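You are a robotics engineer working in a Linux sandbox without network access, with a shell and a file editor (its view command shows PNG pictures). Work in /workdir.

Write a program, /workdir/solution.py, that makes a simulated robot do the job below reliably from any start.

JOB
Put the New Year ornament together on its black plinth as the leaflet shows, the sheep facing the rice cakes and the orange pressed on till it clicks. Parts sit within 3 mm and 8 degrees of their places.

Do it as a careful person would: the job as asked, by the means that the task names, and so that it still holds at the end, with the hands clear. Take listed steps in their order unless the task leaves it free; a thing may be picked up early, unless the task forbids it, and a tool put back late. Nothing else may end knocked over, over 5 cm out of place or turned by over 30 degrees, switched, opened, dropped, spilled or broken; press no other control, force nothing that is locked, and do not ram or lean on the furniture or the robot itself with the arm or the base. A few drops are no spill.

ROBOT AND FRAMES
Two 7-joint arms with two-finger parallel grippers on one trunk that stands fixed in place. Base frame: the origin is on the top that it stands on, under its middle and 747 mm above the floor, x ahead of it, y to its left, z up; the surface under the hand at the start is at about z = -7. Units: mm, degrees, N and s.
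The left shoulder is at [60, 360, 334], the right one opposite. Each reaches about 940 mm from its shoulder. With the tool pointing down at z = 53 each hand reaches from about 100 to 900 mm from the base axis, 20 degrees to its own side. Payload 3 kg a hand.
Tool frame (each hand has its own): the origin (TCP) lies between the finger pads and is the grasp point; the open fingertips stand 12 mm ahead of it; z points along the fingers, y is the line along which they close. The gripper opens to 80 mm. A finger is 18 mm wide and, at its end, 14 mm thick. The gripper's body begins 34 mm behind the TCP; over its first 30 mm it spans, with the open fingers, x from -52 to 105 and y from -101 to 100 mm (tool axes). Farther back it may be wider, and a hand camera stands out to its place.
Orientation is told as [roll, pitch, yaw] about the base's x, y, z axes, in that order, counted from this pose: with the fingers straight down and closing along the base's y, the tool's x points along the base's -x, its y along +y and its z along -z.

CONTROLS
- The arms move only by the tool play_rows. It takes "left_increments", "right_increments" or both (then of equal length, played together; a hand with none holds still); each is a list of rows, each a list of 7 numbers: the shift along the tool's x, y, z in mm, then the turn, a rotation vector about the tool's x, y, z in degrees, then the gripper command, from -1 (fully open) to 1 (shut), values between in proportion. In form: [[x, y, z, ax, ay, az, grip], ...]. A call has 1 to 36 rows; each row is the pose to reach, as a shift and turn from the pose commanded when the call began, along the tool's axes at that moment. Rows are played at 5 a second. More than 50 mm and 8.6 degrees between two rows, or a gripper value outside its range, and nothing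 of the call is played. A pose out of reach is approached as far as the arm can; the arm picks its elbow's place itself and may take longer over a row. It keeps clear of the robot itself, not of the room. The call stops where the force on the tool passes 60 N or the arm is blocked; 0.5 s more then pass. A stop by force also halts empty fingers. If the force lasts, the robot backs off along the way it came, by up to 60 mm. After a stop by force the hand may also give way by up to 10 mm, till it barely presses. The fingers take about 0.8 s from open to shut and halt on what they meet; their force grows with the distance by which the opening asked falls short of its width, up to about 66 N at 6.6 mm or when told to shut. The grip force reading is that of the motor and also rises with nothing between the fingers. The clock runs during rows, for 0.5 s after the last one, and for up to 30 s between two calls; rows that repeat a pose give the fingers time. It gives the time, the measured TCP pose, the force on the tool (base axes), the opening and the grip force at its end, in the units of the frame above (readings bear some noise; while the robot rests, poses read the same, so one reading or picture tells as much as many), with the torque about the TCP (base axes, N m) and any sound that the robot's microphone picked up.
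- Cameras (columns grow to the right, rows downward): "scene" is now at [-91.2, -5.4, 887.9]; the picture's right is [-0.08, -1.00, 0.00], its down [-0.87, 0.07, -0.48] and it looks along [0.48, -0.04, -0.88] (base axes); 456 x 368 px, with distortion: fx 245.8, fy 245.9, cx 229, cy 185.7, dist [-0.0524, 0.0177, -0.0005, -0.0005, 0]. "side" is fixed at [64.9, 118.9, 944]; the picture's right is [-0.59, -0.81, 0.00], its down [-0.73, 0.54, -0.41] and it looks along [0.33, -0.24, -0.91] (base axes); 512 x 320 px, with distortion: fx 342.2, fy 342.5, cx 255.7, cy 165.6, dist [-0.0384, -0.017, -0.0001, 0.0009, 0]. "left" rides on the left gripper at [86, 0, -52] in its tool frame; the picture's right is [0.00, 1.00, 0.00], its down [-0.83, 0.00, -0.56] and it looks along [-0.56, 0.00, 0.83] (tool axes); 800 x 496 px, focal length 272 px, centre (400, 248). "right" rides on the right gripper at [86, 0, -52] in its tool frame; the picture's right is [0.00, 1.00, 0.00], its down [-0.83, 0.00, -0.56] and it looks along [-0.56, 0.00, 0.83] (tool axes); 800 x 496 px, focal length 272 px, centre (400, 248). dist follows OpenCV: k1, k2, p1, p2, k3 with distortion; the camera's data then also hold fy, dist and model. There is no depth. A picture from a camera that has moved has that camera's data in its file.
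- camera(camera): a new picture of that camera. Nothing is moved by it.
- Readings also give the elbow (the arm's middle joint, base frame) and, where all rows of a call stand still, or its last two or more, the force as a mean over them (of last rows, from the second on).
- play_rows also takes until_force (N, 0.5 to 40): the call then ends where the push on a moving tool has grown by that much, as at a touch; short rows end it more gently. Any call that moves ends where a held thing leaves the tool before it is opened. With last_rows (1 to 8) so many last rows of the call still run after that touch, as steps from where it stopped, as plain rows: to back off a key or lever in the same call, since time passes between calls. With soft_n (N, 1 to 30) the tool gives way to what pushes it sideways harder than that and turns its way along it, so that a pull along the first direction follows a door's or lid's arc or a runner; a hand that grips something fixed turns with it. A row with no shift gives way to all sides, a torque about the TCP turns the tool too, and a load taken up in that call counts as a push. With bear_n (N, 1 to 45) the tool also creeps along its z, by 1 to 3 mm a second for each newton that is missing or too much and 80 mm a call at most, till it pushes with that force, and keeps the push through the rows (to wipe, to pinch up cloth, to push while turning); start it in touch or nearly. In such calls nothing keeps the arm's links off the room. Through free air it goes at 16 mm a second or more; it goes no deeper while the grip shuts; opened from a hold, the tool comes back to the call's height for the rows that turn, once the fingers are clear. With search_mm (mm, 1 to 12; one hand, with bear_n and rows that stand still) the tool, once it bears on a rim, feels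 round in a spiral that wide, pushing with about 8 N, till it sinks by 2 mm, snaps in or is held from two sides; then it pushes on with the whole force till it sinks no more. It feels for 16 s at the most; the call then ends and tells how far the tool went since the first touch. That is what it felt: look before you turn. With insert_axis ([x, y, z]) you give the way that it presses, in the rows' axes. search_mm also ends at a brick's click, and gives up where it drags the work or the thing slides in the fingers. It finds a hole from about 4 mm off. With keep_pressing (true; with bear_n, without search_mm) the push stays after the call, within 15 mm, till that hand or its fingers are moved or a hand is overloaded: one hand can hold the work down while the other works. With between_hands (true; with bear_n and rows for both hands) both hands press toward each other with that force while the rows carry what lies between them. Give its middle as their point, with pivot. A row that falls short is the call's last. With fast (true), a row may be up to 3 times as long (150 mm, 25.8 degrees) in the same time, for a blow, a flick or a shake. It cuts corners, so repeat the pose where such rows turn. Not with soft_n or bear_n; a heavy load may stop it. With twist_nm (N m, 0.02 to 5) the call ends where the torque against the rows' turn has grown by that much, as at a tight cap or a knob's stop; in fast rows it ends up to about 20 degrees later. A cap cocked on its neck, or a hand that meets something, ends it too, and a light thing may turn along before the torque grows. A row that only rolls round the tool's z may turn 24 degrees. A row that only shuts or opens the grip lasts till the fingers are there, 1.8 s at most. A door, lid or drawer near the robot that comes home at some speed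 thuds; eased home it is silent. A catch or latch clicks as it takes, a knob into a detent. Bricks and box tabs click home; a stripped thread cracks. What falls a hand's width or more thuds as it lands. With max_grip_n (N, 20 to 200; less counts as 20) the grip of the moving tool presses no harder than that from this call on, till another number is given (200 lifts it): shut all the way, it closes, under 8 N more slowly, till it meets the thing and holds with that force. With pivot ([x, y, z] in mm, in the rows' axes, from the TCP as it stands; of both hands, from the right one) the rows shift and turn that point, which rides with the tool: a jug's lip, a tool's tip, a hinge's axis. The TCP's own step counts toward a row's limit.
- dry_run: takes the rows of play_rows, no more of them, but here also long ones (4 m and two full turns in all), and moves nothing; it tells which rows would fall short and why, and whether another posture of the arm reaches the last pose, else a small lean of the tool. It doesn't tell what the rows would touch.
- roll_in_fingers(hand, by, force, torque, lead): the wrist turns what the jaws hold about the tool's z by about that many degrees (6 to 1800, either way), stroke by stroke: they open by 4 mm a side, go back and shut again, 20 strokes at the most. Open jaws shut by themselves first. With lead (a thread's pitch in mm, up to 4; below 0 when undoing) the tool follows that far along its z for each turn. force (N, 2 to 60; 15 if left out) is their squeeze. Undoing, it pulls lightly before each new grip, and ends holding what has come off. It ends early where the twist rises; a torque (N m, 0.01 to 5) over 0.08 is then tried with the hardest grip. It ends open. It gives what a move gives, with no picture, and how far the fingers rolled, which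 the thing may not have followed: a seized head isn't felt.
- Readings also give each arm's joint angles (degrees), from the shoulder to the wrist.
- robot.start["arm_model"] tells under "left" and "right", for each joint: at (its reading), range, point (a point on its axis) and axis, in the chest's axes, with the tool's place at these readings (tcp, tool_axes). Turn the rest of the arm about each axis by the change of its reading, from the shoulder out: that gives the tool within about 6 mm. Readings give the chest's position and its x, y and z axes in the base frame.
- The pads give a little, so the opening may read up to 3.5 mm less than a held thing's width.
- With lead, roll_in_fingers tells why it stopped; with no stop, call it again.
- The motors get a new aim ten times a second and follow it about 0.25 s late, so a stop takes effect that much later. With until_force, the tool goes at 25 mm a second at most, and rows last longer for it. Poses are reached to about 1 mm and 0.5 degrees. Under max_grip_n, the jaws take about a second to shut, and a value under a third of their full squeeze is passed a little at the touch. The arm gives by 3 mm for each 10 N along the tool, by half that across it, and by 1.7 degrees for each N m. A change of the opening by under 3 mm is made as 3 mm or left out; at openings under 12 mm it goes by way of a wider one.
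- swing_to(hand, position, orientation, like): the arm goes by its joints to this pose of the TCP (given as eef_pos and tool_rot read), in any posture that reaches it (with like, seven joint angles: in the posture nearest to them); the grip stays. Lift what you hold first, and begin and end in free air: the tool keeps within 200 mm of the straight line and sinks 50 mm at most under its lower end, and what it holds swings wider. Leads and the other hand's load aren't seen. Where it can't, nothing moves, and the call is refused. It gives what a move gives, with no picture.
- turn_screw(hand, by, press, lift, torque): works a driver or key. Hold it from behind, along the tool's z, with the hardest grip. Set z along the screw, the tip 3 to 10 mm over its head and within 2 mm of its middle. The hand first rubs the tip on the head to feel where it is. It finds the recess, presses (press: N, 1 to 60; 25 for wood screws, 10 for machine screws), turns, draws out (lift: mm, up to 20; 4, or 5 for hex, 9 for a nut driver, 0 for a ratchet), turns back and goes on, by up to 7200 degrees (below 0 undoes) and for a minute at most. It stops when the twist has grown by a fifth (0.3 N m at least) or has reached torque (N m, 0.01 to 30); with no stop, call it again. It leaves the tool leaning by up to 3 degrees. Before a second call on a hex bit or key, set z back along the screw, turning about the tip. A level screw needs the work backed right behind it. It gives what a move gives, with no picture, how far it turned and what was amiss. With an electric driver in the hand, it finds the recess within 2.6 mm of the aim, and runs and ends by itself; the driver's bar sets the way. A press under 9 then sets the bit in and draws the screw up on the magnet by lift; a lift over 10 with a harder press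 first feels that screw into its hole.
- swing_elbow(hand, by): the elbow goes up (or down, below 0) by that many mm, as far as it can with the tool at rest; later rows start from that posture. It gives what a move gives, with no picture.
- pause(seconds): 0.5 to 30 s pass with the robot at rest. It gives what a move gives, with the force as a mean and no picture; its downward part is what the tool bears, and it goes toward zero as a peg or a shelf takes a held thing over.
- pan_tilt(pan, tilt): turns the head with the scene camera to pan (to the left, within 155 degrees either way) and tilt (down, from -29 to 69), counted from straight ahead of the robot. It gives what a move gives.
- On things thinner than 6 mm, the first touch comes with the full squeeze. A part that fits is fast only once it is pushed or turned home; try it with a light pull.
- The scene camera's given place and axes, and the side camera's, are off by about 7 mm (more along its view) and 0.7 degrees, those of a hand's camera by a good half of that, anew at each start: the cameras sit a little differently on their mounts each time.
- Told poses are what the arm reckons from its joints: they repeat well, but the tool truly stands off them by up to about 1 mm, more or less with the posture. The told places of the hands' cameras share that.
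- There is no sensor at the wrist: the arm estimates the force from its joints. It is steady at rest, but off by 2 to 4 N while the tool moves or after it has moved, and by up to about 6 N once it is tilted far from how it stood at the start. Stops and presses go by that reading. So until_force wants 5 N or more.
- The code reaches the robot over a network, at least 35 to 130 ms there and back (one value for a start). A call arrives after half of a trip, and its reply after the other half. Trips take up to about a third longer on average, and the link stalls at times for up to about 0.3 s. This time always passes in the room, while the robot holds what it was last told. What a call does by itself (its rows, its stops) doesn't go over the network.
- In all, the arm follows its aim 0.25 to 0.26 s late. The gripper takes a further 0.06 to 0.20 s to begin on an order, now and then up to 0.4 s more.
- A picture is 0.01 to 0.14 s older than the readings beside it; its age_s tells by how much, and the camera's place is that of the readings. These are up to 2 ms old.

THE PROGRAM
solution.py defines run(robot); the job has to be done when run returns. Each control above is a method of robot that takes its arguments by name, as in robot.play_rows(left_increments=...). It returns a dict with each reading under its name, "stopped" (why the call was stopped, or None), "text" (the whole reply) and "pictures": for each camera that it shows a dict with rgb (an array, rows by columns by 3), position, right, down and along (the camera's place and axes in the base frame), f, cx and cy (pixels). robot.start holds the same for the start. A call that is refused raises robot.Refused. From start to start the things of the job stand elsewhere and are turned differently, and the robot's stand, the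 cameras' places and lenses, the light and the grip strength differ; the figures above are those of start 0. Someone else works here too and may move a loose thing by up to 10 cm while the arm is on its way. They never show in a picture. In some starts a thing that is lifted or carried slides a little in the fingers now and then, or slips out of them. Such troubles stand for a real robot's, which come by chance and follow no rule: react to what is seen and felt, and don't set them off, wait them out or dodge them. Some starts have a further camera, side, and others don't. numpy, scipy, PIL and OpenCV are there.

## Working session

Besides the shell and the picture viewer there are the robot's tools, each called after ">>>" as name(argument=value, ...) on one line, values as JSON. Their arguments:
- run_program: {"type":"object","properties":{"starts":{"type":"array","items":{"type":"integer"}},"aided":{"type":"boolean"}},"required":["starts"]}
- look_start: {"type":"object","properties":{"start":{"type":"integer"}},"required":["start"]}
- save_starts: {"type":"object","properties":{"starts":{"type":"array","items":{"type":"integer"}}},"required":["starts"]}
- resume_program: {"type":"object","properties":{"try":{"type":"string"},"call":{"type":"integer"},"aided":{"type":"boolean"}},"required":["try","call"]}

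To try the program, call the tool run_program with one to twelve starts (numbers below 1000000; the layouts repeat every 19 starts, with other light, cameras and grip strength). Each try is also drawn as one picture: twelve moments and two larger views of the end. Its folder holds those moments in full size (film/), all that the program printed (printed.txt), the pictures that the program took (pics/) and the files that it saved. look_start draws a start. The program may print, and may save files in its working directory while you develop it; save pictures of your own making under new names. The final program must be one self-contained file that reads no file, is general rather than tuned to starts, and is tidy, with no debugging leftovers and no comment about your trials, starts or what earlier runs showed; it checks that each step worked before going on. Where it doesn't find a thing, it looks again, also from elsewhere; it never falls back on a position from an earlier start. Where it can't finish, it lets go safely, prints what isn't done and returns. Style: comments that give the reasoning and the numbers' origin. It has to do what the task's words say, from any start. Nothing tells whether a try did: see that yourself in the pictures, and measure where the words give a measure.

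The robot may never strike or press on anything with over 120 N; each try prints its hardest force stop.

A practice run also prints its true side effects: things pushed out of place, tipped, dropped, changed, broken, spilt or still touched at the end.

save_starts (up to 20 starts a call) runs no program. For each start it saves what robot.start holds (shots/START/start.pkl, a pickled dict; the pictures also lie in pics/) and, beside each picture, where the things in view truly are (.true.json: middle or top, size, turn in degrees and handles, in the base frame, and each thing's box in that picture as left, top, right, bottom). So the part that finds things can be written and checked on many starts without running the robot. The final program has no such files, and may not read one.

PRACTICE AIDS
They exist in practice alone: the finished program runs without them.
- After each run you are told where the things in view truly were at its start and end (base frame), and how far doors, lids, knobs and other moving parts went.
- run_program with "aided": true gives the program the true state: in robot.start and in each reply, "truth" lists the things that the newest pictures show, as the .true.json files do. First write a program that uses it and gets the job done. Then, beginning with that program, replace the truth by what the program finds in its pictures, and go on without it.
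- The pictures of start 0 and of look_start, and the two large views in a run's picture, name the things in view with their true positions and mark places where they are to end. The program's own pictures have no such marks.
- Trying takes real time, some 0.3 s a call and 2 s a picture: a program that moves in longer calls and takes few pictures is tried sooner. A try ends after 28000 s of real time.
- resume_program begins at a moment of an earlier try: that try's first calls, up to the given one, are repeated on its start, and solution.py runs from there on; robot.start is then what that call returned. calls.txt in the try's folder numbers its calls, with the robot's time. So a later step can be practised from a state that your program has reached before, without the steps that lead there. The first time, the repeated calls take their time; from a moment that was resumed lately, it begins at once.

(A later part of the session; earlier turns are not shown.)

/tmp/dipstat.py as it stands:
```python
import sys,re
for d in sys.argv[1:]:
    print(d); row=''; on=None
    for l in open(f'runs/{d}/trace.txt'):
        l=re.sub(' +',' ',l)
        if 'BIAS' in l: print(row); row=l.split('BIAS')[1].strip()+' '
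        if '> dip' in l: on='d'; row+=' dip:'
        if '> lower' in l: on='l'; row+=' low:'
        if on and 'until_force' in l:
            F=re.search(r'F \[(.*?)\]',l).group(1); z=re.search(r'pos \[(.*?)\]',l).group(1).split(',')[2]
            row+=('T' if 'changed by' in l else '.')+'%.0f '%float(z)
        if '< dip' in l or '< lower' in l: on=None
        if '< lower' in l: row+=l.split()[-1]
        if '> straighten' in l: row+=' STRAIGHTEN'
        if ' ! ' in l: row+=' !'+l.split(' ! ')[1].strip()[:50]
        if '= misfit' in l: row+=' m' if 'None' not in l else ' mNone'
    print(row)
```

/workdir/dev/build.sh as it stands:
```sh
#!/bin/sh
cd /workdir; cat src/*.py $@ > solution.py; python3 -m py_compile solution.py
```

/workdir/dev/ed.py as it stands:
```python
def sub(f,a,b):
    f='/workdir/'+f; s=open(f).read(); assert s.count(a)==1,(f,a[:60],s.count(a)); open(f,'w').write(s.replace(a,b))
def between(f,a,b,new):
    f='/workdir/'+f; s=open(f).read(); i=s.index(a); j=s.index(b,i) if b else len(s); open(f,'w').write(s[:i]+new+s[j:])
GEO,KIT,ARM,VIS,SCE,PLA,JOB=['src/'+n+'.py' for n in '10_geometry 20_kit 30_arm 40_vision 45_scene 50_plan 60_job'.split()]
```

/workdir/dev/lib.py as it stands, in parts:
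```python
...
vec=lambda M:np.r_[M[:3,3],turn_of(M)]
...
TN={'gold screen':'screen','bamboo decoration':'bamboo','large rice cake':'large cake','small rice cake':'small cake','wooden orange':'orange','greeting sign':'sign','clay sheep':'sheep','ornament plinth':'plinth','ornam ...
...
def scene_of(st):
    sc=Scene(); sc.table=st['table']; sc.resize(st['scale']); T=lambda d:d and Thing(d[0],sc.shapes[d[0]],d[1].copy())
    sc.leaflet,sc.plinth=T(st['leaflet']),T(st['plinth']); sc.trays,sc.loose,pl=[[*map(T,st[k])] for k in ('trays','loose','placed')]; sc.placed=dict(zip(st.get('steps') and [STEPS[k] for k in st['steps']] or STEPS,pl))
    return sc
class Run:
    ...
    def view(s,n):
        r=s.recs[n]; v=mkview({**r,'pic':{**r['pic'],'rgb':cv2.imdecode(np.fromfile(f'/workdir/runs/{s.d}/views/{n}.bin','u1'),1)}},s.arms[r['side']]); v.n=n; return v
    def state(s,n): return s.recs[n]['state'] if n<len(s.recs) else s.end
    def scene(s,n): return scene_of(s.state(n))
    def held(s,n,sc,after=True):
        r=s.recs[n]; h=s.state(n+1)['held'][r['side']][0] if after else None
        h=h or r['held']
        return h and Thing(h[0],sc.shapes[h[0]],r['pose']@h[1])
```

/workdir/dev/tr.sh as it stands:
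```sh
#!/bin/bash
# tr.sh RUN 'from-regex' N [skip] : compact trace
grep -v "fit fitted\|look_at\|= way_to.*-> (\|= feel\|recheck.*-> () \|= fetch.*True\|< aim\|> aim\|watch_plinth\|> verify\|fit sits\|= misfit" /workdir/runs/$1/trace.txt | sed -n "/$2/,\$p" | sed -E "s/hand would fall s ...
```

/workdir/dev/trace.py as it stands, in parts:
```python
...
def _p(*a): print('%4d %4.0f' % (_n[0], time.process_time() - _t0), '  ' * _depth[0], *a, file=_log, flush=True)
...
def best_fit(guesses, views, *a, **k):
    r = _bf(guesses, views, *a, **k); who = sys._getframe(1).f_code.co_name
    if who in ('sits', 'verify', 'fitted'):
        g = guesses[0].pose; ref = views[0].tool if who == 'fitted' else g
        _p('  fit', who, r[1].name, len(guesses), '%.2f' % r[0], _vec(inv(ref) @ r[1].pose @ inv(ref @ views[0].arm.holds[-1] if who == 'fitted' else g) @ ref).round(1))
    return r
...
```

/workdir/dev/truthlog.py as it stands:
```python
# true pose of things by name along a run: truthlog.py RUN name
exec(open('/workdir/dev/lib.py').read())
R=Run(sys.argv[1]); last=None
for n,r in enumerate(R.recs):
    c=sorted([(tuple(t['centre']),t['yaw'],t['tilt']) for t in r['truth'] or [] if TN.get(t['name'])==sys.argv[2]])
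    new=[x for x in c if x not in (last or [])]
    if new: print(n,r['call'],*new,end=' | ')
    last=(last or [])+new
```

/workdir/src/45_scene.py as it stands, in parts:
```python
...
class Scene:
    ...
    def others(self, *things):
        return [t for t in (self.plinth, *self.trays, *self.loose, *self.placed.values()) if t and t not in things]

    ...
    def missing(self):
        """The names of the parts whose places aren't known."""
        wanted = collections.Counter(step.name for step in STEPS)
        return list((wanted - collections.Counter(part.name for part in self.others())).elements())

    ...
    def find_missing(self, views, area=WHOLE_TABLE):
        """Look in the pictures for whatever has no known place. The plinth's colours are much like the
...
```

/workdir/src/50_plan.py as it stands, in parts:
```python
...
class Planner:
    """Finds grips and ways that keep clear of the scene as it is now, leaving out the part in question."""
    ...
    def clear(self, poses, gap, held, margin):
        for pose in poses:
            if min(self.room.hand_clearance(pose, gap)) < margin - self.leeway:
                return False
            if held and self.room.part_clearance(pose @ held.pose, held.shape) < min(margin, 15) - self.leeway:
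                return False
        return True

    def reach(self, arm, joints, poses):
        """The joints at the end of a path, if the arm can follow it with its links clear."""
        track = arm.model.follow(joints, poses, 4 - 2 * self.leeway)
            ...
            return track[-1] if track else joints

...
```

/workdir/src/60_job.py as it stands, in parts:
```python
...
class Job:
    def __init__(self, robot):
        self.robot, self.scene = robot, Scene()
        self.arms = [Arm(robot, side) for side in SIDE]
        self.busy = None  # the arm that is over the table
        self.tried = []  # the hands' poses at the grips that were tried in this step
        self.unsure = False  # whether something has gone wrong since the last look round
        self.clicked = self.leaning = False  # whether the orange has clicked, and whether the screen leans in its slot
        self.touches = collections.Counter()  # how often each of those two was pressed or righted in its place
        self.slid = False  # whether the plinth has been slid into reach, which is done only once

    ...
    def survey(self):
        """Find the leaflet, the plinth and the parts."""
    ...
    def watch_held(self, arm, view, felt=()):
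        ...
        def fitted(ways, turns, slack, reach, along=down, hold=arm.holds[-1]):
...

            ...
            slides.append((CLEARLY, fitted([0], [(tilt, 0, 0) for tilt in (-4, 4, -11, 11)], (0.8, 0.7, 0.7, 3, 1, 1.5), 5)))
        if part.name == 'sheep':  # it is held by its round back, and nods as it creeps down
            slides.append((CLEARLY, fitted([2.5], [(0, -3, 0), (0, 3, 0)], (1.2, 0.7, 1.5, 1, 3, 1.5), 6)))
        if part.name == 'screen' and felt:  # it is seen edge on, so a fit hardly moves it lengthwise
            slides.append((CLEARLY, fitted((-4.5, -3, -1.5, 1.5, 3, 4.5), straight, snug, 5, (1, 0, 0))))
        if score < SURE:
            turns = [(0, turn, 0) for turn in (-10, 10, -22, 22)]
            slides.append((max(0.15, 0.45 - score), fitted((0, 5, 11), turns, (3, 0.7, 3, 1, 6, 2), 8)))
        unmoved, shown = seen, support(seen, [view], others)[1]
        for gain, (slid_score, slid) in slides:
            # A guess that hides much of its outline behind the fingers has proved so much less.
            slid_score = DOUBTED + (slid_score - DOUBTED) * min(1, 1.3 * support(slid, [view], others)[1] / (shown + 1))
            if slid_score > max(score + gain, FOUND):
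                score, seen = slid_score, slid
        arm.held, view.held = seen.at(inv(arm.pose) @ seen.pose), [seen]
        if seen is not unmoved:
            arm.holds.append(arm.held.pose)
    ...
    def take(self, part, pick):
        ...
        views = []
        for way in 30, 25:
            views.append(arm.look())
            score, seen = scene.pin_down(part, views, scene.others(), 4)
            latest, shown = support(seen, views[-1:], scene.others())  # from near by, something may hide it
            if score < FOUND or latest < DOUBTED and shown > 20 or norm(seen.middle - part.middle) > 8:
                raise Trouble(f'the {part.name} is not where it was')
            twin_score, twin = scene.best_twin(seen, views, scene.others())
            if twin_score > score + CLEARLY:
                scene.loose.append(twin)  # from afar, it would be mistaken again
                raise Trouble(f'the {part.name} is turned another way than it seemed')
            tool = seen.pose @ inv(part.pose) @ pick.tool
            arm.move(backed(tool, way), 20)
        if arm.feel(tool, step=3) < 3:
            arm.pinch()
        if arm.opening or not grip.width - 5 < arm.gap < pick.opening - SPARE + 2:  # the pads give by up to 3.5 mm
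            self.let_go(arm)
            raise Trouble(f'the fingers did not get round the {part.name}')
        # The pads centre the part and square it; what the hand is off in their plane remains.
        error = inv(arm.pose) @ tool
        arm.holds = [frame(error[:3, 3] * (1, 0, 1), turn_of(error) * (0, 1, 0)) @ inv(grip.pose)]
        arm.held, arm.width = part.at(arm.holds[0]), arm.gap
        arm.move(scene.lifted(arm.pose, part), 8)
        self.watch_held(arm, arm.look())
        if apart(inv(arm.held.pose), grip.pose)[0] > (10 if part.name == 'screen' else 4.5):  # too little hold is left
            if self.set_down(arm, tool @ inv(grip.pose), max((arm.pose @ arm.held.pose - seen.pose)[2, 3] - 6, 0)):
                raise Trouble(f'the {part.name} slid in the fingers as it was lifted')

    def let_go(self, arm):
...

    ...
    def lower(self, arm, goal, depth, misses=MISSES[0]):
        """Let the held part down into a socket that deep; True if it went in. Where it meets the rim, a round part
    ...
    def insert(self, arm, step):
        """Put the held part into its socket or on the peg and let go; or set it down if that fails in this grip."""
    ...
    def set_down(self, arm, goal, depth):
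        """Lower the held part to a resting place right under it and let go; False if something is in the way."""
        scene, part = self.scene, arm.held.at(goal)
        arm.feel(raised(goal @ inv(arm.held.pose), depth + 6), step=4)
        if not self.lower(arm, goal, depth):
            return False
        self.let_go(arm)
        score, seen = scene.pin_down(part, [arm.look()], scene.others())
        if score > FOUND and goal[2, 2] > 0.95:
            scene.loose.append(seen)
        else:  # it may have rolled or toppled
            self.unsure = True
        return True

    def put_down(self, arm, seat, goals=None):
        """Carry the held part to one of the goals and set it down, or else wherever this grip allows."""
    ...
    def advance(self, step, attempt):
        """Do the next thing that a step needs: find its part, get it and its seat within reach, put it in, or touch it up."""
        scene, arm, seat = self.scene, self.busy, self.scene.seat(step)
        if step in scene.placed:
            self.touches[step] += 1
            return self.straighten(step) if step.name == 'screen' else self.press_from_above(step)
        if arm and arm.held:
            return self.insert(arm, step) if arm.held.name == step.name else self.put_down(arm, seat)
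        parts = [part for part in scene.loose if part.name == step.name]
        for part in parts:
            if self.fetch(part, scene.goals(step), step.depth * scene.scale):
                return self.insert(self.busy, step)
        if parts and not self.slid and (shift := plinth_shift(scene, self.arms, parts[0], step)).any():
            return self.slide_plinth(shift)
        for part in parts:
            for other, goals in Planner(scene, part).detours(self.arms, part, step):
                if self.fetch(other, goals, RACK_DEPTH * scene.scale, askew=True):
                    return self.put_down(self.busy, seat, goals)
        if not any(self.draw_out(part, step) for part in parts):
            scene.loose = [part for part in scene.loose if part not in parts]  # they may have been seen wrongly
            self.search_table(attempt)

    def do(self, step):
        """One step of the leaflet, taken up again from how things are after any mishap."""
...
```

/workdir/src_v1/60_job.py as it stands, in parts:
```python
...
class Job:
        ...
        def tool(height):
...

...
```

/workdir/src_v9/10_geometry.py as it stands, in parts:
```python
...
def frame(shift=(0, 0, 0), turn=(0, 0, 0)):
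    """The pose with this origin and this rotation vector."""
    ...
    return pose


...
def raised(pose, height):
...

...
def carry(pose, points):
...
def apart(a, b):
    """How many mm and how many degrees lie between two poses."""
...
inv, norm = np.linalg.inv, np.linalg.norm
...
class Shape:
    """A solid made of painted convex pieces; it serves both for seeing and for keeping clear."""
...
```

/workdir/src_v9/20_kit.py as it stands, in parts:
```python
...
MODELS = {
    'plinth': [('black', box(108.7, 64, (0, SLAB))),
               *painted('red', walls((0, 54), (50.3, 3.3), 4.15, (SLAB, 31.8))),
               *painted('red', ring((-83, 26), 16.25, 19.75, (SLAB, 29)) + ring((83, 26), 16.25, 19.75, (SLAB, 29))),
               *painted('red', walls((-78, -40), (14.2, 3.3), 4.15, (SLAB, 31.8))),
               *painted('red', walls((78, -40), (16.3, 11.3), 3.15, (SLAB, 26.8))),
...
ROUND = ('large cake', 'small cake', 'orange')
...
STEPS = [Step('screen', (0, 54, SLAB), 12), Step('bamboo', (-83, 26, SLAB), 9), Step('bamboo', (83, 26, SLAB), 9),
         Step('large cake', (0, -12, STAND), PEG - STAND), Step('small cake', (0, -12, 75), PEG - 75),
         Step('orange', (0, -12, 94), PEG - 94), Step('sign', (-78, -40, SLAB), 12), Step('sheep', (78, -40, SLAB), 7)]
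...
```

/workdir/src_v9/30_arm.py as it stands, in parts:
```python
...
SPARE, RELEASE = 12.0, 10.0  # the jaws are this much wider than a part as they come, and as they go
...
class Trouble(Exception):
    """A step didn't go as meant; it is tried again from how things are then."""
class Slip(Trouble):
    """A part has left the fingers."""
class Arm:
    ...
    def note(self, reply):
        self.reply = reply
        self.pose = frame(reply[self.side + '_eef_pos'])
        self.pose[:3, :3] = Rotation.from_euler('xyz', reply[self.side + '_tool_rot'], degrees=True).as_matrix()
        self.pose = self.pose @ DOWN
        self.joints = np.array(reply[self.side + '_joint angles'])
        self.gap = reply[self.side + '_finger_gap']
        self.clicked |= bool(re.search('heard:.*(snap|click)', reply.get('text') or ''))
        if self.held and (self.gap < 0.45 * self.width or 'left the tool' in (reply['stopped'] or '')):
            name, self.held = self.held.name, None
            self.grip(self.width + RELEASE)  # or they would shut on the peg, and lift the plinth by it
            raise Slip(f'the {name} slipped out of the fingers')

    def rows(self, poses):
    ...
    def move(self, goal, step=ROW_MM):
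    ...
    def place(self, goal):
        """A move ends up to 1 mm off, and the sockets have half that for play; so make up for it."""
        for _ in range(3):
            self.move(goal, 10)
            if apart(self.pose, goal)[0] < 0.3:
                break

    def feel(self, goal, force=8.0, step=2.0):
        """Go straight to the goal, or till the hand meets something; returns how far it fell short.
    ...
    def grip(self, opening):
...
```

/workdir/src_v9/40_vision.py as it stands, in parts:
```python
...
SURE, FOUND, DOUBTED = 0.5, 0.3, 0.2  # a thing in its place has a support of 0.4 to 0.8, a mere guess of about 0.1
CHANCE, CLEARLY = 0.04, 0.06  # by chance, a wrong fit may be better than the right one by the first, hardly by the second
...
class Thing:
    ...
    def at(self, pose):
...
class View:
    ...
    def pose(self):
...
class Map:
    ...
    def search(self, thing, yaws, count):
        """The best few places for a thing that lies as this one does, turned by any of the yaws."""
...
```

View /workdir/v/a.png

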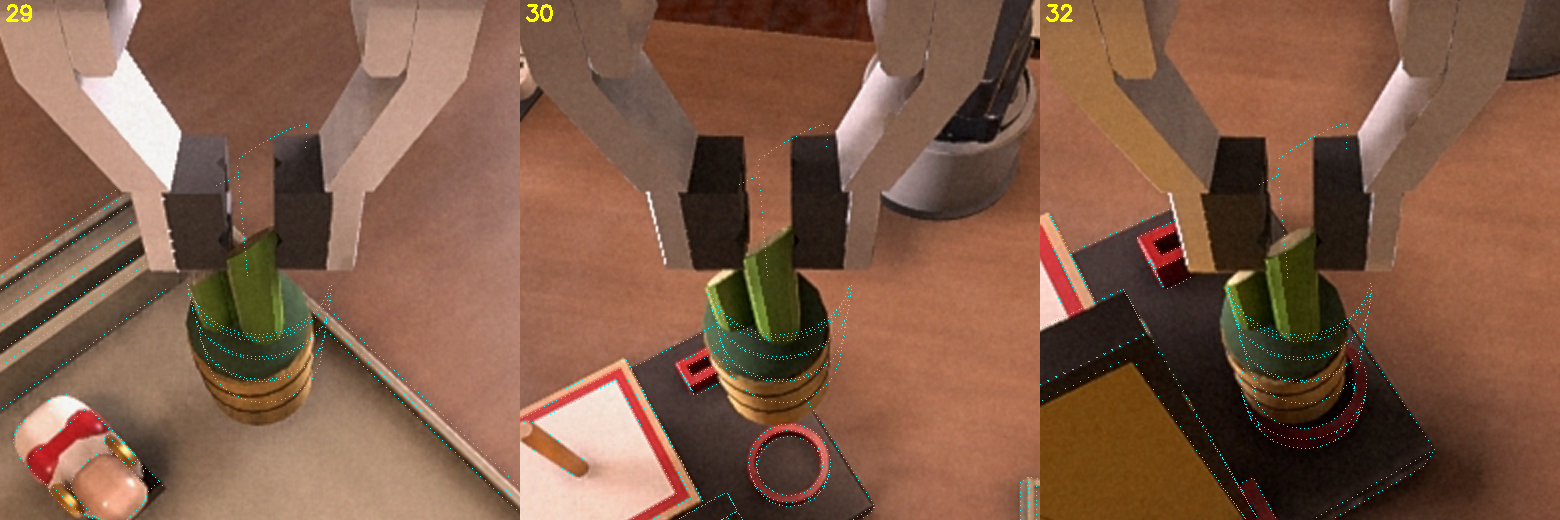

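```bash
cd /workdir && export OMP_NUM_THREADS=1 OPENBLAS_NUM_THREADS=1; sed -i "s/    if who in ('sits', 'verify', 'fitted'):/    if who in ('sits', 'verify', 'fitted') and sys._getframe(2).f_code.co_name != 'cocked':/" dev/trace.py; cat > /tmp/t.py <<'E'
exec(open('/workdir/dev/lib.py').read())
R=Run('041_start82'); sc=R.scene(17); sc=scene_of(R.end); sc.trays=[]; sc.loose=[]
vs=[R.view(n) for n in (6,7,8,15,16,17)]
sc.find_missing(vs); print([(t.name,vec(t.pose)) for t in sc.trays+sc.loose][:4], sc.missing())
R=Run('041_start81')
for n in 29,30,31,32,36,37:
    v=R.view(n); sc=R.scene(n); h=R.held(29,sc,after=False); hold=inv(R.recs[29]['pose'])@h.pose; v.held=[]; tool=R.recs[n]['pose']; down=-tool[2,:3]*(1,0,1)
    out=[]
    for y in -4,0,4:
        s,seen=best_fit([h.at(tool@frame(way*down+(0,y,0))@hold) for way in np.arange(3,36,4)],[v],(2,2,2,3,3,10),8,sc.others(),tool)
        out.append((round(s,2),vec(inv(tool)@seen.pose@inv(hold)).round(0)))
    print(n,out)
E
python3 /tmp/t.py | sed 's/np.float64//g; s/array//g'; python3 - <<'E'
import glob,re,collections,numpy as np
S=collections.defaultdict(list)
for f in sorted(glob.glob('/workdir/runs/0[2-9]*_start*/trace.txt')):
    if f<'/workdir/runs/021': continue
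    for l in open(f):
        m=re.search(r'> take (.*?)\[',l)
        if m: held=m.group(1)
        m=re.search(r'watch_held \w+ (view\d+) .*-> ([\d.]+)',l)
        if m: S[held].append((float(m.group(2)),f.split('/')[3].replace('_start','s'),m.group(1)[4:]))
for k,v in S.items():
    v=[x for x in v if x[1]!='041s81']; v.sort(); print(k,len(v),np.percentile([x[0] for x in v],[1,5,50]).round(2),v[:6])
E
```

```text
[('sign tray', ([330.33, 205.35,  -3.12,   0.03,  -0.36, -80.6 ])), ('screen tray', ([ 410.71, -283.28,   -3.44,    0.21,    0.17,  -85.92])), ('screen', ([ 472.89, -297.85,    2.34,    0.22,   -0.1 ,  -86.17])), ('bamboo', ([ 255.07,  242.73,    2.31,   -0.33,    0.35, -172.48]))] []
29 [((0.12), ([-8., -4., 30., -0., -0.,  0.])), ((0.39), ([-4.,  2., 19., -0., -1.,  1.])), ((0.58), ([-4.,  4., 19.,  2., -2.,  0.]))]
30 [((0.13), ([-4., -4., 14., -0.,  1., -1.])), ((0.3), ([-6.,  1., 22., -1., -1., -3.])), ((0.55), ([-4.,  4., 19.,  3., -2., -3.]))]
31 [((0.14), ([-4., -4., 14.,  0.,  0., -1.])), ((0.31), ([-5.,  1., 18., -1., -0., -2.])), ((0.61), ([-3.,  4., 19.,  3., -2., -5.]))]
32 [((0.14), ([-4., -4., 15., -0., -0., -1.])), ((0.18), ([-5.,  1., 19., -0., -1.,  3.])), ((0.52), ([-4.,  5., 19.,  2., -1., -6.]))]
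36 [((0.14), ([-4., -4., 14.,  0.,  1., -1.])), ((0.24), ([-5.,  1., 18., -1., -0., -1.])), ((0.53), ([-4.,  4., 19.,  2., -1., -5.]))]
37 [((0.14), ([-4., -4., 14.,  0.,  0., -1.])), ((0.31), ([-5.,  1., 18., -1., -1., -2.])), ((0.57), ([-4.,  4., 19.,  3., -2., -6.]))]
screen 564 [0.22 0.34 0.51] [(0.18, '040s16', '51'), (0.18, '040s16', '62'), (0.19, '040s16', '89'), (0.2, '040s16', '30'), (0.2, '040s16', '54'), (0.21, '040s16', '31')]
bamboo 696 [0.17 0.44 0.61] [(0.09, '037s2', '38'), (0.09, '038s6', '68'), (0.1, '038s6', '67'), (0.12, '038s18', '36'), (0.12, '038s18', '37'), (0.13, '035s12', '50')]
large cake 330 [0.18 0.31 0.53] [(0.08, '041s83', '48'), (0.16, '034s4', '58'), (0.16, '039s3', '48'), (0.18, '038s3', '71'), (0.19, '034s3', '82'), (0.21, '041s80', '49')]
small cake 308 [0.18 0.28 0.47] [(0.13, '039s6', '118'), (0.14, '039s15', '55'), (0.15, '039s15', '54'), (0.18, '039s6', '119'), (0.18, '039s6', '120'), (0.21, '022s62', '55')]
orange 320 [0.19 0.23 0.46] [(0.18, '021s42', '64'), (0.18, '039s13', '86'), (0.19, '021s45', '63'), (0.19, '022s61', '63'), (0.19, '039s13', '85'), (0.19, '041s80', '63')]
sign 464 [0.46 0.55 0.75] [(0.33, '035s5', '112'), (0.41, '035s10', '97'), (0.42, '035s10', '132'), (0.44, '035s10', '134'), (0.45, '035s10', '202'), (0.47, '021s48', '70')]
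sheep 402 [0.16 0.19 0.4 ] [(0.02, '037s10', '89'), (0.15, '024s71', '142'), (0.16, '024s71', '120'), (0.16, '024s71', '121'), (0.16, '024s71', '124'), (0.16, '024s71', '126')]
```

```bash
cd /workdir && export OMP_NUM_THREADS=1 OPENBLAS_NUM_THREADS=1; cat > /tmp/t2.py <<'E'
exec(open('/workdir/dev/lib.py').read())
import re
for f in sorted(glob.glob('/workdir/runs/0[2-9]*_start*/trace.txt')):
    if f<'/workdir/runs/021' or '041_start81' in f: continue
    d=f.split('/')[3]
    try: R=Run(d)
    except Exception: continue
    last=None
    for l in open(f):
        m=re.search(r'> take (.*?)\[',l)
        if m: held=m.group(1); last=None
        m=re.search(r'max_grip_n.: 200.*gap ([\d.]+)',l)
        if m: w=float(m.group(1))
        m=re.search(r'watch_held \w+ view(\d+) .*-> ([\d.]+)',l)
        if m:
            n=int(m.group(1)); r=R.recs[n]; s=float(m.group(2))
            c=[t for t in r.get('truth') or [] if TN.get(t['name'])==held]
            st=R.state(n+1)['held'][r['side']][0]
            if not c or not st: continue
            mid=carry(r['pose']@st[1],Shape(MODELS[held],R.end['scale']).middle) if 0 else None
            key=(held,round(R.end['scale'],2)); MID=globals().setdefault('MID',{})
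            if key not in MID: MID[key]=Shape(MODELS[held],key[1]).middle
            mid=carry(r['pose']@st[1],MID[key]); t=min(c,key=lambda t:norm(t['centre']-mid)); e=norm(t['centre']-mid)
            if (e>5 or w-r['gap']>2) and (last is None or abs(e-last)>3):
                last=e; print(d.replace('_start','s'),n,held,'score',s,'gap',w,r['gap'],'err',(np.array(t['centre'])-mid).round(0),'t',t['tilt'])
E
python3 /tmp/t2.py
```

```text
Traceback (most recent call last):
  File "/tmp/t2.py", line 24, in <module>
    if (e>5 or w-r['gap']>2) and (last is None or abs(e-last)>3):
               ^
NameError: name 'w' is not defined
```

```bash
cd /workdir && export OMP_NUM_THREADS=1 OPENBLAS_NUM_THREADS=1; sed -i "s/m=re.search(r'max_grip_n.: 200.\*gap (\[\\\\d.\]+)',l)/m=re.search(r'play . 2 \\\\[[-0. ]+ 1.\\\\].*gap ([\\\\d.]+)',l) if 'until' not in l else None/" /tmp/t2.py; grep -n "play" /tmp/t2.py; python3 /tmp/t2.py
```

```text
12:        m=re.search(r'play . 2 \[[-0. ]+ 1.\].*gap ([\d.]+)',l) if 'until' not in l else None
021s42 85 sheep score 0.4 gap 20.8 20.7 err [-1.  1.  8.] t 1
021s47 44 bamboo score 0.36 gap 17.9 8.5 err [3. 1. 5.] t 5
035s18 21 screen score 0.5 gap 5.0 4.6 err [ -0. -10.  -3.] t 10
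035s18 35 screen score 0.58 gap 5.0 4.6 err [ 2. -5.  2.] t 6
036s16 23 screen score 0.36 gap 5.6 4.4 err [  0.   1. -29.] t 0
037s0 115 sign score 0.71 gap 24.8 24.8 err [ 4.  1. -4.] t 3
038s18 36 bamboo score 0.12 gap 17.8 8.4 err [  1.  -4. -19.] t 5
038s18 38 bamboo score 0.3 gap 17.8 8.4 err [ 0. -3.  1.] t 5
```

```bash
cd /workdir && export OMP_NUM_THREADS=1 OPENBLAS_NUM_THREADS=1; cat > /tmp/e.py <<'E'
exec(open('/workdir/dev/ed.py').read())
sub(ARM,'''        if self.held and (self.gap < 0.45 * self.width or 'left the tool' in (reply['stopped'] or '')):
            name, self.held = self.held.name, None
            self.grip(self.width + RELEASE)  # or they would shut on the peg, and lift the plinth by it
            raise Slip(f'the {name} slipped out of the fingers')
''','''        if self.held and (self.gap < (10 if self.held.name in ROUND else 2.5) or 'left the tool' in (reply['stopped'] or '')):
            name, self.held = self.held.name, None
            self.grip(self.width + RELEASE)  # or they may shut on the 8 mm peg, and lift the plinth by it
            raise Slip(f'the {name} slipped out of the fingers')

    def holds_by_end(self):
        """Whether the jaws have closed further on the part, which then has slid to a thinner piece of it."""
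        return self.gap < self.width - 3
''')
sub(ARM,'''            self.move(goal, 10)
            if apart(self.pose, goal)[0] < 0.3:
                break
''','''            if self.feel(goal, 10, 5) < 0.3 or self.reply['stopped']:
                break
''')
sub(ARM,'''so make up for it."""''','''so make up for it, unless something is met."""''')
sub(JOB,'''        unmoved, shown = seen,''','''        if score < SURE and arm.holds_by_end():  # the pads draw that piece to their middle
            slides += [(0.1, fitted(range(3, 36, 4), straight, (2, 2, 2, 3, 3, 10), 8, hold=frame((0, y, 0)) @ arm.holds[0]))
                       for y in (-4, 0, 4)]
        unmoved, shown = seen,''')
sub(JOB,'''            if twin_score > score + CLEARLY:
                scene.loose.append(twin)  # from afar, it would be mistaken again
                raise Trouble(f'the {part.name} is turned another way than it seemed')
''','''            if twin_score > score + CLEARLY:
                if apart(twin.pose, seen.pose)[1] > 10:
                    scene.loose.append(twin)  # from afar, it would be mistaken again
                    raise Trouble(f'the {part.name} is turned another way than it seemed')
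                seen = twin
''')
sub(JOB,'''        if apart(inv(arm.held.pose), grip.pose)[0] > (10 if part.name == 'screen' else 4.5):  # too little hold is left
''','''        slide = apart(inv(arm.held.pose), grip.pose)[0]
        if arm.holds_by_end() or slide > (10 if part.name == 'screen' else 4.5):  # too little hold is left
''')
sub(JOB,'''        if not self.lower(arm, goal, depth):
            return False
        self.let_go(arm)
''','''        if not self.lower(arm, goal, depth):
            if not arm.holds_by_end():
                return False
            arm.feel(raised(arm.pose, -8))  # it hangs lower than it seemed
        self.let_go(arm)
''')
sub(JOB,'''        self.unsure = False  # whether something''','''        self.mishaps = 0  # how many there were in the present grip
        self.unsure = False  # whether something''')
sub(JOB,'''        arm.held, arm.width = part.at(arm.holds[0]), arm.gap
''','''        arm.held, arm.width, self.mishaps = part.at(arm.holds[0]), arm.gap, 0
''')
sub(JOB,'''            return self.insert(arm, step) if arm.held.name == step.name else self.put_down(arm, seat)
''','''            self.mishaps += 1
            return self.insert(arm, step) if arm.held.name == step.name and self.mishaps < 4 else self.put_down(arm, seat)
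''')
E
python3 /tmp/e.py; W=170 dev/tr.sh 041_start76 '> insert .* orange' 34; python3 dev/truthlog.py 041_start76 orange;  python3 /tmp/dipstat.py $(ls runs | grep 041_) | grep -o "dip:[^:]*low:[^m]*m\(None\)\?\( STRAIGHTEN\)\?"
```

```text
 279 104 > insert right orange
 283 104 = watch_held right view62 -> 0.37 [-1.06 -0.15 15 -0.06 0.03 -0.03 0 ]
 284 104 = bring right [24] -> [ 349.1 -109.3 81.4 67.7 0 0 0 ] 
 285 105 = watch_held right view63 -> 0.33 [-0.82 -0.12 14.88 -0.12 0.05 -0.09 0 ]
 286 105 play r 5 [ 0.5 -0.2 18.6 0.1 -0.4 0.2 1 ] uf8.0 | pos [350.7, -108.1, 112.2] F [0.4, -0.7, 1.6] gap 26.6 21.2 | 
 287 105 = watch_held right view64 -> 0.41 [-1.02 0.03 14.94 -0.13 0.07 0.14 0 ]
 287 106 > lower right [ 349.6 -109 81.2 67.8 0 0 0 ] 9.43 [7]
 291 106 play r 6 [0 -0.5 11.8 -0.4 0.5 -0.3 1 ] uf8.0 | pos [350.7, -107.1, 104.6] F [0.2, 0.1, 0.4] gap 26.6 21.2 | TOUCH 
 292 106 = watch_held right view65 -> 0.36 [-0.9 0.08 14.79 -0.09 0.05 -0.01 0 ]
 293 106 play r 2 [ 0 0 0 0 0 0 1.] {'bear_n': 10, 'search_mm': 4} | pos [351.3, -106.7, 99.4] F [-0.8, 1.8, 2.4] gap 26.6 21.1 | it sank and bears again, or is held from
 294 106 play r 4 [ 0 0 6.4 0 0 0 1 ] uf18 | pos [352.2, -105.8, 98.8] F [-1.7, 0.5, 16.5] gap 26.6 21.0 | 
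 294 106 < lower -> True 
 294 106 > press right (22)
 295 106 play r 7 [0 0 13.8 0 0 0 1 ] uf22 | pos [352.3, -105.5, 98.5] F [0.5, 2.3, 3.4] gap 26.6 21.3 | TOUCH 
 296 106 play r 2 [0 0 0 0 0 0 0.1] {} | pos [351.3, -106.4, 98.4] F [0.2, 1.0, 0.3] gap 37.8 0.0 | 
 298 107 > press_from_above orange
 326 111 ! verify the orange does not sit in its place
 326 111 ! press_from_above the orange does not sit in its place
 326 111 > look_round
 340 112 > take orange[ 349.5 -113.7 88.2 -29.2 10.4 -0.4] Pick(left [ 54 -30 0 137 0 73 -44.] grip[ 1.3 0 16.1 0 0 15 0 ] w28.3)
 343 112 settle orange (view76) 0.44 [-0.11 0.16 -0.63 -0.27 -1.14 2.56]
 345 112 settle orange (view76, view77) 0.44 [-0.2 -0.12 -1.62 0.05 -1.3 1.96]
 347 112 play l 9 [-0.3 -0.6 25.5 -0.1 0 0.1 0 ] uf8.0 | pos [351.5, -107.8, 101.2] F [0.1, 0.0, 2.3] gap 40.0 0.0 | 
 348 112 play l 2 [0 0 0 0 0 0 1.] {'max_grip_n': 20} | pos [351.6, -107.8, 101.2] F [0.1, 0.2, 2.3] gap 26.6 20.5 | 
 349 112 play l 2 [0 0 0 0 0 0 1.] {'max_grip_n': 200} | pos [351.6, -107.8, 101.2] F [0.1, 0.2, 2.3] gap 26.6 21.6 | 
 351 113 = watch_held left view78 -> 0.54 [ 0.25 0.25 16.46 0.04 0.08 15.23 0 ]
 351 113 > insert left orange
 354 113 = watch_held left view79 -> 0.52 [ 0.53 0.3 16.24 0.09 0.1 15.19 0 ]
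 355 113 = bring left [24] -> [ 349.7 -113 81.5 53 0 0 0 ] 
 356 113 = watch_held left view80 -> 0.48 [-0.05 0.51 16 0.02 0.1 15.13 0 ]
 357 114 play l 5 [-5.6 -0.5 17.7 -0.2 -0.1 -0.2 1 ] uf8.0 | pos [349.1, -114.0, 112.7] F [-0.4, -1.0, 2.1] gap 26.6 20.4 | 
 358 114 = watch_held left view81 -> 0.53 [ 0.34 0.43 16.07 -0.01 0.07 15.28 0 ]
 358 114 > lower left [ 349 -112.8 81.4 53 0 0 0 ] 9.43 [7]
 362 114 play l 7 [-3.6 -0.4 12.4 -0.1 0.1 -0.1 1 ] uf8.0 | pos [349.6, -113.9, 105.7] F [-1.7, -1.7, 1.1] gap 26.6 21.5 | TOUCH 
0 11 ((253.0, 240.0, 4.0), 164.0, 0) | 61 279 ((254.0, 240.0, 34.0), 165.0, 0) | 62 283 ((347.0, -109.0, 178.0), 133.0, 0) | 63 285 ((350.0, -109.0, 128.0), 133.0, 0) | 64 287 ((350.0, -108.0, 110.0), 133.0, 0) | 65 292 ((350.0, -107.0, 102.0), 133.0, 0) | 66 298 ((351.0, -108.0, 97.0), 141.0, 28) | 78 351 ((351.0, -108.0, 163.0), 141.0, 28) | 79 354 ((351.0, -113.0, 145.0), 105.0, 3) | 80 356 ((351.0, -112.0, 128.0), 105.0, 3) | 81 358 ((350.0, -113.0, 110.0), 105.0, 3) | 82 363 ((351.0, -113.0, 102.0), 105.0, 2) | 83 367 ((351.0, -113.0, 93.0), 105.0, 0) | 100 439 ((352.0, -113.0, 93.0), 105.0, 0) | dip:.118 T118 .113  low:T109 T109 True m STRAIGHTEN
dip:.105 .105 .101  low:.95 True m
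dip:.116 .117 .112  low:T105 True m STRAIGHTEN
dip:.111 .112 .106  low:T101 True m
dip:.108 .108 .103  low:T98 True m
dip:.111 .111 .106  low:T103 True m
dip:.117 .117 .111  low:T105 True m
dip:.111 .112 .107  low:.102 True m
dip:.106 T107 .102  low:.96 True m STRAIGHTEN
dip:.116 .115 .112  low:T104 True m STRAIGHTEN
dip:.112 .112 .107  low:T102 True m
```

```bash
cd /workdir && export OMP_NUM_THREADS=1 OPENBLAS_NUM_THREADS=1; for s in 75 77 84 85; do python3 dev/truthlog.py 041_start$s screen | sed 's/\.0//g' | cut -d'|' -f5-; echo; done; echo straightens by run:; for r in 021 022 034 035 036 037 038 039 041; do echo $r $(grep -l "> straighten" runs/${r}_*/trace.txt | wc -l)/$(ls -d runs/${r}_* | wc -l); done;  python3 dev/truthlog.py 041_start76 plinth | sed 's/\.0//g'; echo; grep "= watch_plinth" runs/041_start76/trace.txt | sed -E 's/ +/ /g' | cut -c1-110 | sed -n 8,24p; W=170 dev/tr.sh 041_start75 '> dip' 14
```

```text
 23 103 ((243, -136, 92), 103, 0) | 24 120 ((246, -136, 75), 103, 3) | 27 142 ((244, -136, 75), 103, 0) | 

 23 102 ((164, 62, 92), 109, 0) | 24 117 ((164, 57, 74), 108, 3) | 27 129 ((166, 57, 74), 108, 0) | 83 359 ((166, 58, 74), 108, 0) | 

 23 104 ((303, 28, 84), -160, 0) | 24 120 ((298, 28, 67), -160, 3) | 27 139 ((299, 26, 66), -160, 0) | 

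 23 107 ((199, -65, 90), 104, 0) | 24 125 ((196, -70, 72), 103, 4) | 27 138 ((200, -70, 72), 103, 0) | 35 173 ((198, -70, 72), 103, 3) | 50 242 ((197, -70, 72), 103, 3) | 74 346 ((196, -70, 72), 104, 4) | 96 441 ((200, -69, 72), 103, 0) | 97 445 ((199, -69, 72), 103, 0) | 

straightens by run:
021 0/12
022 0/12
034 0/8
035 0/8
036 1/4
037 1/6
038 2/8
039 0/6
041 4/12
0 11 ((352, -97, 42), 7, 0) | 25 118 ((348, -98, 42), 8, 0) | 33 152 ((348, -97, 42), 8, 0) | 41 187 ((347, -97, 42), 8, 0) | 66 298 ((348, -102, 42), 8, 0) | 83 367 ((350, -101, 42), 8, 0) | 100 439 ((350, -102, 42), 8, 0) | 
 180 91 = watch_plinth view40 bamboo -> 0.71 plinth[347.6 -97.3 -6.9 0. 0. 7.7]
 187 91 = watch_plinth view41 bamboo -> 0.76 plinth[347.4 -96.9 -7.2 0. 0. 7.7]
 211 99 = watch_plinth view47 large cake -> 0.69 plinth[347.7 -96.7 -7.1 0. 0. 7.8]
 213 99 = watch_plinth view48 large cake -> 0.69 plinth[347.6 -96.9 -7.2 0. 0. 7.8]
 220 100 = watch_plinth view49 large cake -> 0.74 plinth[347.6 -96.8 -7.2 0. 0. 7.8]
 247 102 = watch_plinth view55 small cake -> 0.60 plinth[347. -97.8 -7.5 0. 0. 7.8]
 249 103 = watch_plinth view56 small cake -> 0.61 plinth[347.1 -97.9 -7.6 0. 0. 7.7]
 256 103 = watch_plinth view57 small cake -> 0.64 plinth[347.6 -98.1 -7.3 0. 0. 7.7]
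 285 105 = watch_plinth view63 orange -> 0.68 plinth[348.3 -97.8 -7.3 0. 0. 7.8]
 287 106 = watch_plinth view64 orange -> 0.66 plinth[348.1 -97.8 -7.4 0. 0. 7.8]
 298 107 = watch_plinth view66 orange -> 0.71 plinth[ 347.9 -101.5 -7.2 0. 0. 8. ]
 309 108 = watch_plinth view68 orange -> 0.55 plinth[ 348.2 -101.8 -7.2 0. 0. 8. ]
 315 108 = watch_plinth view69 orange -> 0.57 plinth[ 348.3 -101.7 -7.1 0. 0. 7.9]
 320 110 = watch_plinth view70 orange -> 0.49 plinth[ 347.3 -101.7 -7.3 0. 0. 8. ]
 326 110 = watch_plinth view71 orange -> 0.53 plinth[ 348.1 -101.8 -7.1 0. 0. 8. ]
 356 114 = watch_plinth view80 orange -> 0.56 plinth[ 347.1 -102. -7. 0. 0. 8.1]
 358 114 = watch_plinth view81 orange -> 0.58 plinth[ 347.4 -101.6 -7.2 0. 0. 8. ]
 103 140 > dip right [ 243.9 -136.6 19.3 -77.5 0 0 0 ] 11.59
 106 140 play r 5 [-3.6 0.1 9.3 0 -0.1 -0.1 1 ] uf8.0 | pos [243.4, -134.2, 117.7] F [-4.4, -0.2, 1.7] gap 5.8 36.8 | 
 107 140 play r 6 [-10.6 0.2 -4 -0.1 0 0 1 ] uf8.0 | pos [240.8, -124.0, 117.9] F [-1.7, 0.0, 1.7] gap 5.8 36.7 | TOUCH 
 108 140 play r 5 [ 5.3 -0.1 7.2 0.2 -6.5 0.1 1 ] uf8.0 | pos [242.7, -132.4, 112.7] F [-1.4, -1.9, 1.0] gap 5.8 36.9 | 
 108 140 < dip -> [ 242.9 -131.8 19.3 -77.5 0 0 0 ] 
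 108 140 > lower right [ 242.9 -131.8 19.3 -77.5 0 0 0 ] 11.59 [7]
 112 140 play r 4 [-1.8 0.1 6.7 0 0.1 -0.1 1 ] uf8.0 | pos [242.4, -131.7, 108.7] F [-2.3, -4.2, 3.3] gap 5.8 36.9 | TOUCH 
 113 140 play r 3 [-1.3 0 5 0 0 0 1 ] uf18 | pos [242.1, -131.4, 108.8] F [-3.0, -4.9, 3.8] gap 5.8 37.1 | TOUCH 
 113 140 < lower -> True 
 114 140 play r 2 [ 0 0 0 0 0 0 0.6] {} | pos [242.2, -131.4, 108.7] F [-3.6, -1.1, 1.2] gap 16.8 0.0 | 
 120 142 > straighten screen
 133 143 play l 2 [0 0 0 0 0 0 0.2] {} | pos [243.8, -136.5, 172.1] F [-0.4, 2.8, -1.1] gap 34.6 0.1 | 
 134 143 play l 17 [ 0.1 0.3 50.3 0 0 0 0.2] uf8.0 | pos [244.0, -137.2, 121.6] F [-0.4, 1.2, -0.5] gap 34.6 0.0 | 
 138 143 play l 2 [0 0 0 0 0 0 1.] {'max_grip_n': 20} | pos [244.1, -137.0, 122.2] F [-0.6, 0.2, -0.1] gap 5.8 19.0 | 
```

```bash
cd /workdir && cat > /tmp/diptest.py <<'E'

# dev only: compare ways to dip
_var = [None]
def _dips(self, arm, goal, depth):
    if not _var[0]: return
    for end in 1, -1:
        corner = frame((end * arm.held.shape.corners[:, 0].max(), 0, 0))
        poses = [goal @ corner @ frame((end * x, 0, depth + z), (0, end * tilt, 0)) @ inv(arm.held.pose @ corner)
                 for x, z, tilt in ((-7, 5, 6), (-7, -5, 6), *_var[0])]
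        if self.clear(poses, arm.gap, None, 3) and self.reach(arm, arm.joints, poses) is not None:
            yield poses
Planner.dips = _dips
def _assemble(self):
    self.survey()
    step = STEPS[0]
    V = dict(A=((4, -5, 6), (5, -5, 0)), B=((2, -5, 6), (3, -5, 0)), C=((3, -5, 6), (4, -5, 0), (2, -6, 0)), D=None)
    for k in 'CBADCBADCBAD':
        _var[0] = V[k]; _p('BIAS', k)
        self.touches.clear()
        self.do(step)
        self.scene.loose.append(self.scene.placed.pop(step))
    self.scene.placed = dict.fromkeys(STEPS, self.scene.loose[-1])
Job.assemble = _assemble
E
dev/build.sh dev/trace.py /tmp/diptest.py
```

```text
(no output)
```

>>> run_program(starts=[75,77,84,85], aided=true)

```text
start 75: the program ran to its end; ended at 887 s after 744 calls; force stops 0; side effects: none; picture: runs/042_start75/film.png
truly, at the start (base frame, mm): ornament plinth middle [294.0, -125.0, 50.0], turned 103.0 degrees; large rice cake middle [265.0, 87.0, 17.0], turned -89.0 degrees; small rice cake middle [368.0, -344.0, 15.0], turned -85.0 degrees; gold screen middle [484.0, -396.0, 61.0], turned -85.0 degrees; bamboo decoration middle [194.0, 181.0, 39.0], turned 112.0 degrees; bamboo decoration middle [367.0, -399.0, 44.0], turned 140.0 degrees; greeting sign middle [357.0, 88.0, 36.0], turned -89.0 degrees; clay sheep middle [439.0, -443.0, 25.0], turned 31.0 degrees; wooden orange middle [301.0, 172.0, 17.0], turned 170.0 degrees; ornament leaflet middle [577.0, -71.0, 132.0], turned -77.0 degrees; gold screen board middle [420.0, -382.0, 11.0], turned -85.0 degrees; yuzu soap middle [569.0, 450.0, 29.0], turned 109.0 degrees; blue t-shirt middle [375.0, 403.0, 11.0], its own corners (two of the hem, then the upper outer ends) [[487.0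, 452.0, 11.0], [502.0, 387.0, 8.0], [420.0, 338.0, 9.0], [391.0, 480.0, 11.0]], the middle of its top edge [497.0, 431.0, 7.0], 27% lying open; rice cake board middle [308.0, 126.0, 11.0], turned -89.0 degrees
truly, at the end (base frame, mm): ornament plinth middle [294.0, -125.0, 50.0], turned 103.0 degrees; large rice cake middle [265.0, 87.0, 17.0], turned -89.0 degrees; small rice cake middle [368.0, -343.0, 15.0], turned -85.0 degrees; gold screen middle [244.0, -136.0, 75.0], turned 103.0 degrees; bamboo decoration middle [194.0, 181.0, 39.0], turned 112.0 degrees; bamboo decoration middle [367.0, -399.0, 44.0], turned 140.0 degrees; greeting sign middle [357.0, 88.0, 36.0], turned -89.0 degrees; clay sheep middle [439.0, -443.0, 25.0], turned 31.0 degrees; wooden orange middle [301.0, 172.0, 17.0], turned 170.0 degrees
screen: the screen does not sit in its place
Not done: the orange was not heard to click

start 77: the program ran to its end; ended at 905 s after 686 calls; force stops 0; side effects: none; picture: runs/042_start77/film.png
truly, at the start (base frame, mm): ornament plinth middle [216.0, 79.0, 49.0], turned 108.0 degrees; large rice cake middle [253.0, 262.0, 15.0], turned -80.0 degrees; small rice cake middle [308.0, -135.0, 13.0], turned -84.0 degrees; gold screen middle [428.0, -187.0, 60.0], turned -84.0 degrees; bamboo decoration middle [292.0, 419.0, 37.0], turned 133.0 degrees; bamboo decoration middle [485.0, -222.0, 37.0], turned -58.0 degrees; greeting sign middle [345.0, 279.0, 35.0], turned -80.0 degrees; clay sheep middle [374.0, -138.0, 23.0], turned 100.0 degrees; wooden orange middle [322.0, 201.0, 9.0], turned 10.0 degrees; ornament leaflet middle [553.0, 100.0, 130.0], turned -82.0 degrees; blue t-shirt middle [368.0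, 582.0, 9.0], its own corners (two of the hem, then the upper outer ends) [[482.0, 627.0, 9.0], [493.0, 561.0, 6.0], [409.0, 516.0, 7.0], [386.0, 659.0, 9.0]], the middle of its top edge [490.0, 606.0, 5.0], 27% lying open; gold screen board middle [362.0, -174.0, 9.0], turned -84.0 degrees; rice cake board middle [289.0, 309.0, 9.0], turned -80.0 degrees; yuzu soap middle [563.0, 622.0, 9.0], turned -80.0 degrees
truly, at the end (base frame, mm): ornament plinth middle [203.0, 25.0, 49.0], turned 107.0 degrees; large rice cake middle [253.0, 262.0, 15.0], turned -80.0 degrees; small rice cake middle [308.0, -135.0, 13.0], turned -84.0 degrees; gold screen middle [152.0, 9.0, 74.0], turned 107.0 degrees; bamboo decoration middle [292.0, 419.0, 37.0], turned 133.0 degrees; bamboo decoration middle [485.0, -222.0, 37.0], turned -58.0 degrees; greeting sign middle [345.0, 279.0, 35.0], turned -80.0 degrees; clay sheep middle [374.0, -138.0, 23.0], turned 100.0 degrees; wooden orange middle [322.0, 201.0, 9.0], turned 10.0 degrees
Not done: the orange was not heard to click

start 84: the program ran to its end; ended at 765 s after 610 calls; force stops 0; side effects: none; picture: runs/042_start84/film.png
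truly, at the start (base frame, mm): ornament plinth middle [285.0, 75.0, 42.0], turned -159.0 degrees; large rice cake middle [354.0, 273.0, 10.0], turned -106.0 degrees; small rice cake middle [224.0, -152.0, 8.0], turned -99.0 degrees; gold screen middle [321.0, -231.0, 53.0], turned -99.0 degrees; bamboo decoration middle [433.0, 329.0, 37.0], turned -157.0 degrees; bamboo decoration middle [272.0, -228.0, 37.0], turned 168.0 degrees; greeting sign middle [440.0, 248.0, 29.0], turned -106.0 degrees; clay sheep middle [186.0, -242.0, 18.0], turned 71.0 degrees; wooden orange middle [350.0, 380.0, 10.0], turned 35.0 degrees; ornament leaflet middle [572.0, 70.0, 126.0], turned -104.0 degrees; blue t-shirt middle [603.0, 525.0, 5.0], its own corners (two of the hem, then the upper outer ends) [[725.0, 517.0, 5.0], [708.0, 453.0, 2.0], [613.0, 447.0, 3.0], [652.0, 587.0, 5.0]], the middle of its top edge [724.0, 494.0, 1.0], 27% lying open; gold screen board middle [264.0, -202.0, 5.0], turned -99.0 degrees; rice cake board middle [405.0, 297.0, 5.0], turned -106.0 degrees
truly, at the end (base frame, mm): ornament plinth middle [292.0, 75.0, 42.0], turned -160.0 degrees; large rice cake middle [354.0, 273.0, 10.0], turned -106.0 degrees; small rice cake middle [224.0, -152.0, 8.0], turned -99.0 degrees; gold screen middle [310.0, 27.0, 66.0], turned -159.0 degrees; bamboo decoration middle [433.0, 329.0, 37.0], turned -157.0 degrees; bamboo decoration middle [272.0, -228.0, 37.0], turned 168.0 degrees; greeting sign middle [440.0, 248.0, 29.0], turned -106.0 degrees; clay sheep middle [186.0, -242.0, 18.0], turned 71.0 degrees; wooden orange middle [350.0, 380.0, 10.0], turned 35.0 degrees
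Not done: the orange was not heard to click

start 85: the program ran to its end; ended at 842 s after 692 calls; force stops 0; side effects: none; picture: runs/042_start85/film.png
truly, at the start (base frame, mm): ornament plinth middle [251.0, -52.0, 47.0], turned 103.0 degrees; large rice cake middle [281.0, 172.0, 13.0], turned -90.0 degrees; small rice cake middle [264.0, -238.0, 12.0], turned -95.0 degrees; gold screen middle [370.0, -312.0, 59.0], turned -95.0 degrees; bamboo decoration middle [345.0, 248.0, 42.0], turned -8.0 degrees; bamboo decoration middle [236.0, -386.0, 36.0], turned -136.0 degrees; greeting sign middle [374.0, 172.0, 34.0], turned -90.0 degrees; clay sheep middle [333.0, -251.0, 22.0], turned -133.0 degrees; wooden orange middle [402.0, 251.0, 14.0], turned 45.0 degrees; ornament leaflet middle [544.0, -40.0, 129.0], turned -90.0 degrees; blue t-shirt middle [453.0, 466.0, 7.0], its own corners (two of the hem, then the upper outer ends) [[573.0, 489.0, 8.0], [572.0, 422.0, 5.0], [481.0, 393.0, 6.0], [485.0, 538.0, 8.0]], the middle of its top edge [577.0, 467.0, 4.0], 27% lying open; yuzu soap middle [652.0, 470.0, 9.0], turned -90.0 degrees; rice cake board middle [325.0, 211.0, 8.0], turned -90.0 degrees
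truly, at the end (base frame, mm): ornament plinth middle [254.0, -75.0, 47.0], turned 103.0 degrees; large rice cake middle [281.0, 172.0, 13.0], turned -90.0 degrees; small rice cake middle [265.0, -242.0, 12.0], turned -94.0 degrees; gold screen middle [203.0, -87.0, 72.0], turned 103.0 degrees; bamboo decoration middle [345.0, 248.0, 42.0], turned -8.0 degrees; bamboo decoration middle [237.0, -388.0, 36.0], turned -137.0 degrees; greeting sign middle [374.0, 172.0, 34.0], turned -90.0 degrees; clay sheep middle [334.0, -254.0, 22.0], turned -132.0 degrees; wooden orange middle [402.0, 251.0, 14.0], turned 45.0 degrees
screen: the screen does not sit in its place
Not done: the orange was not heard to click
```

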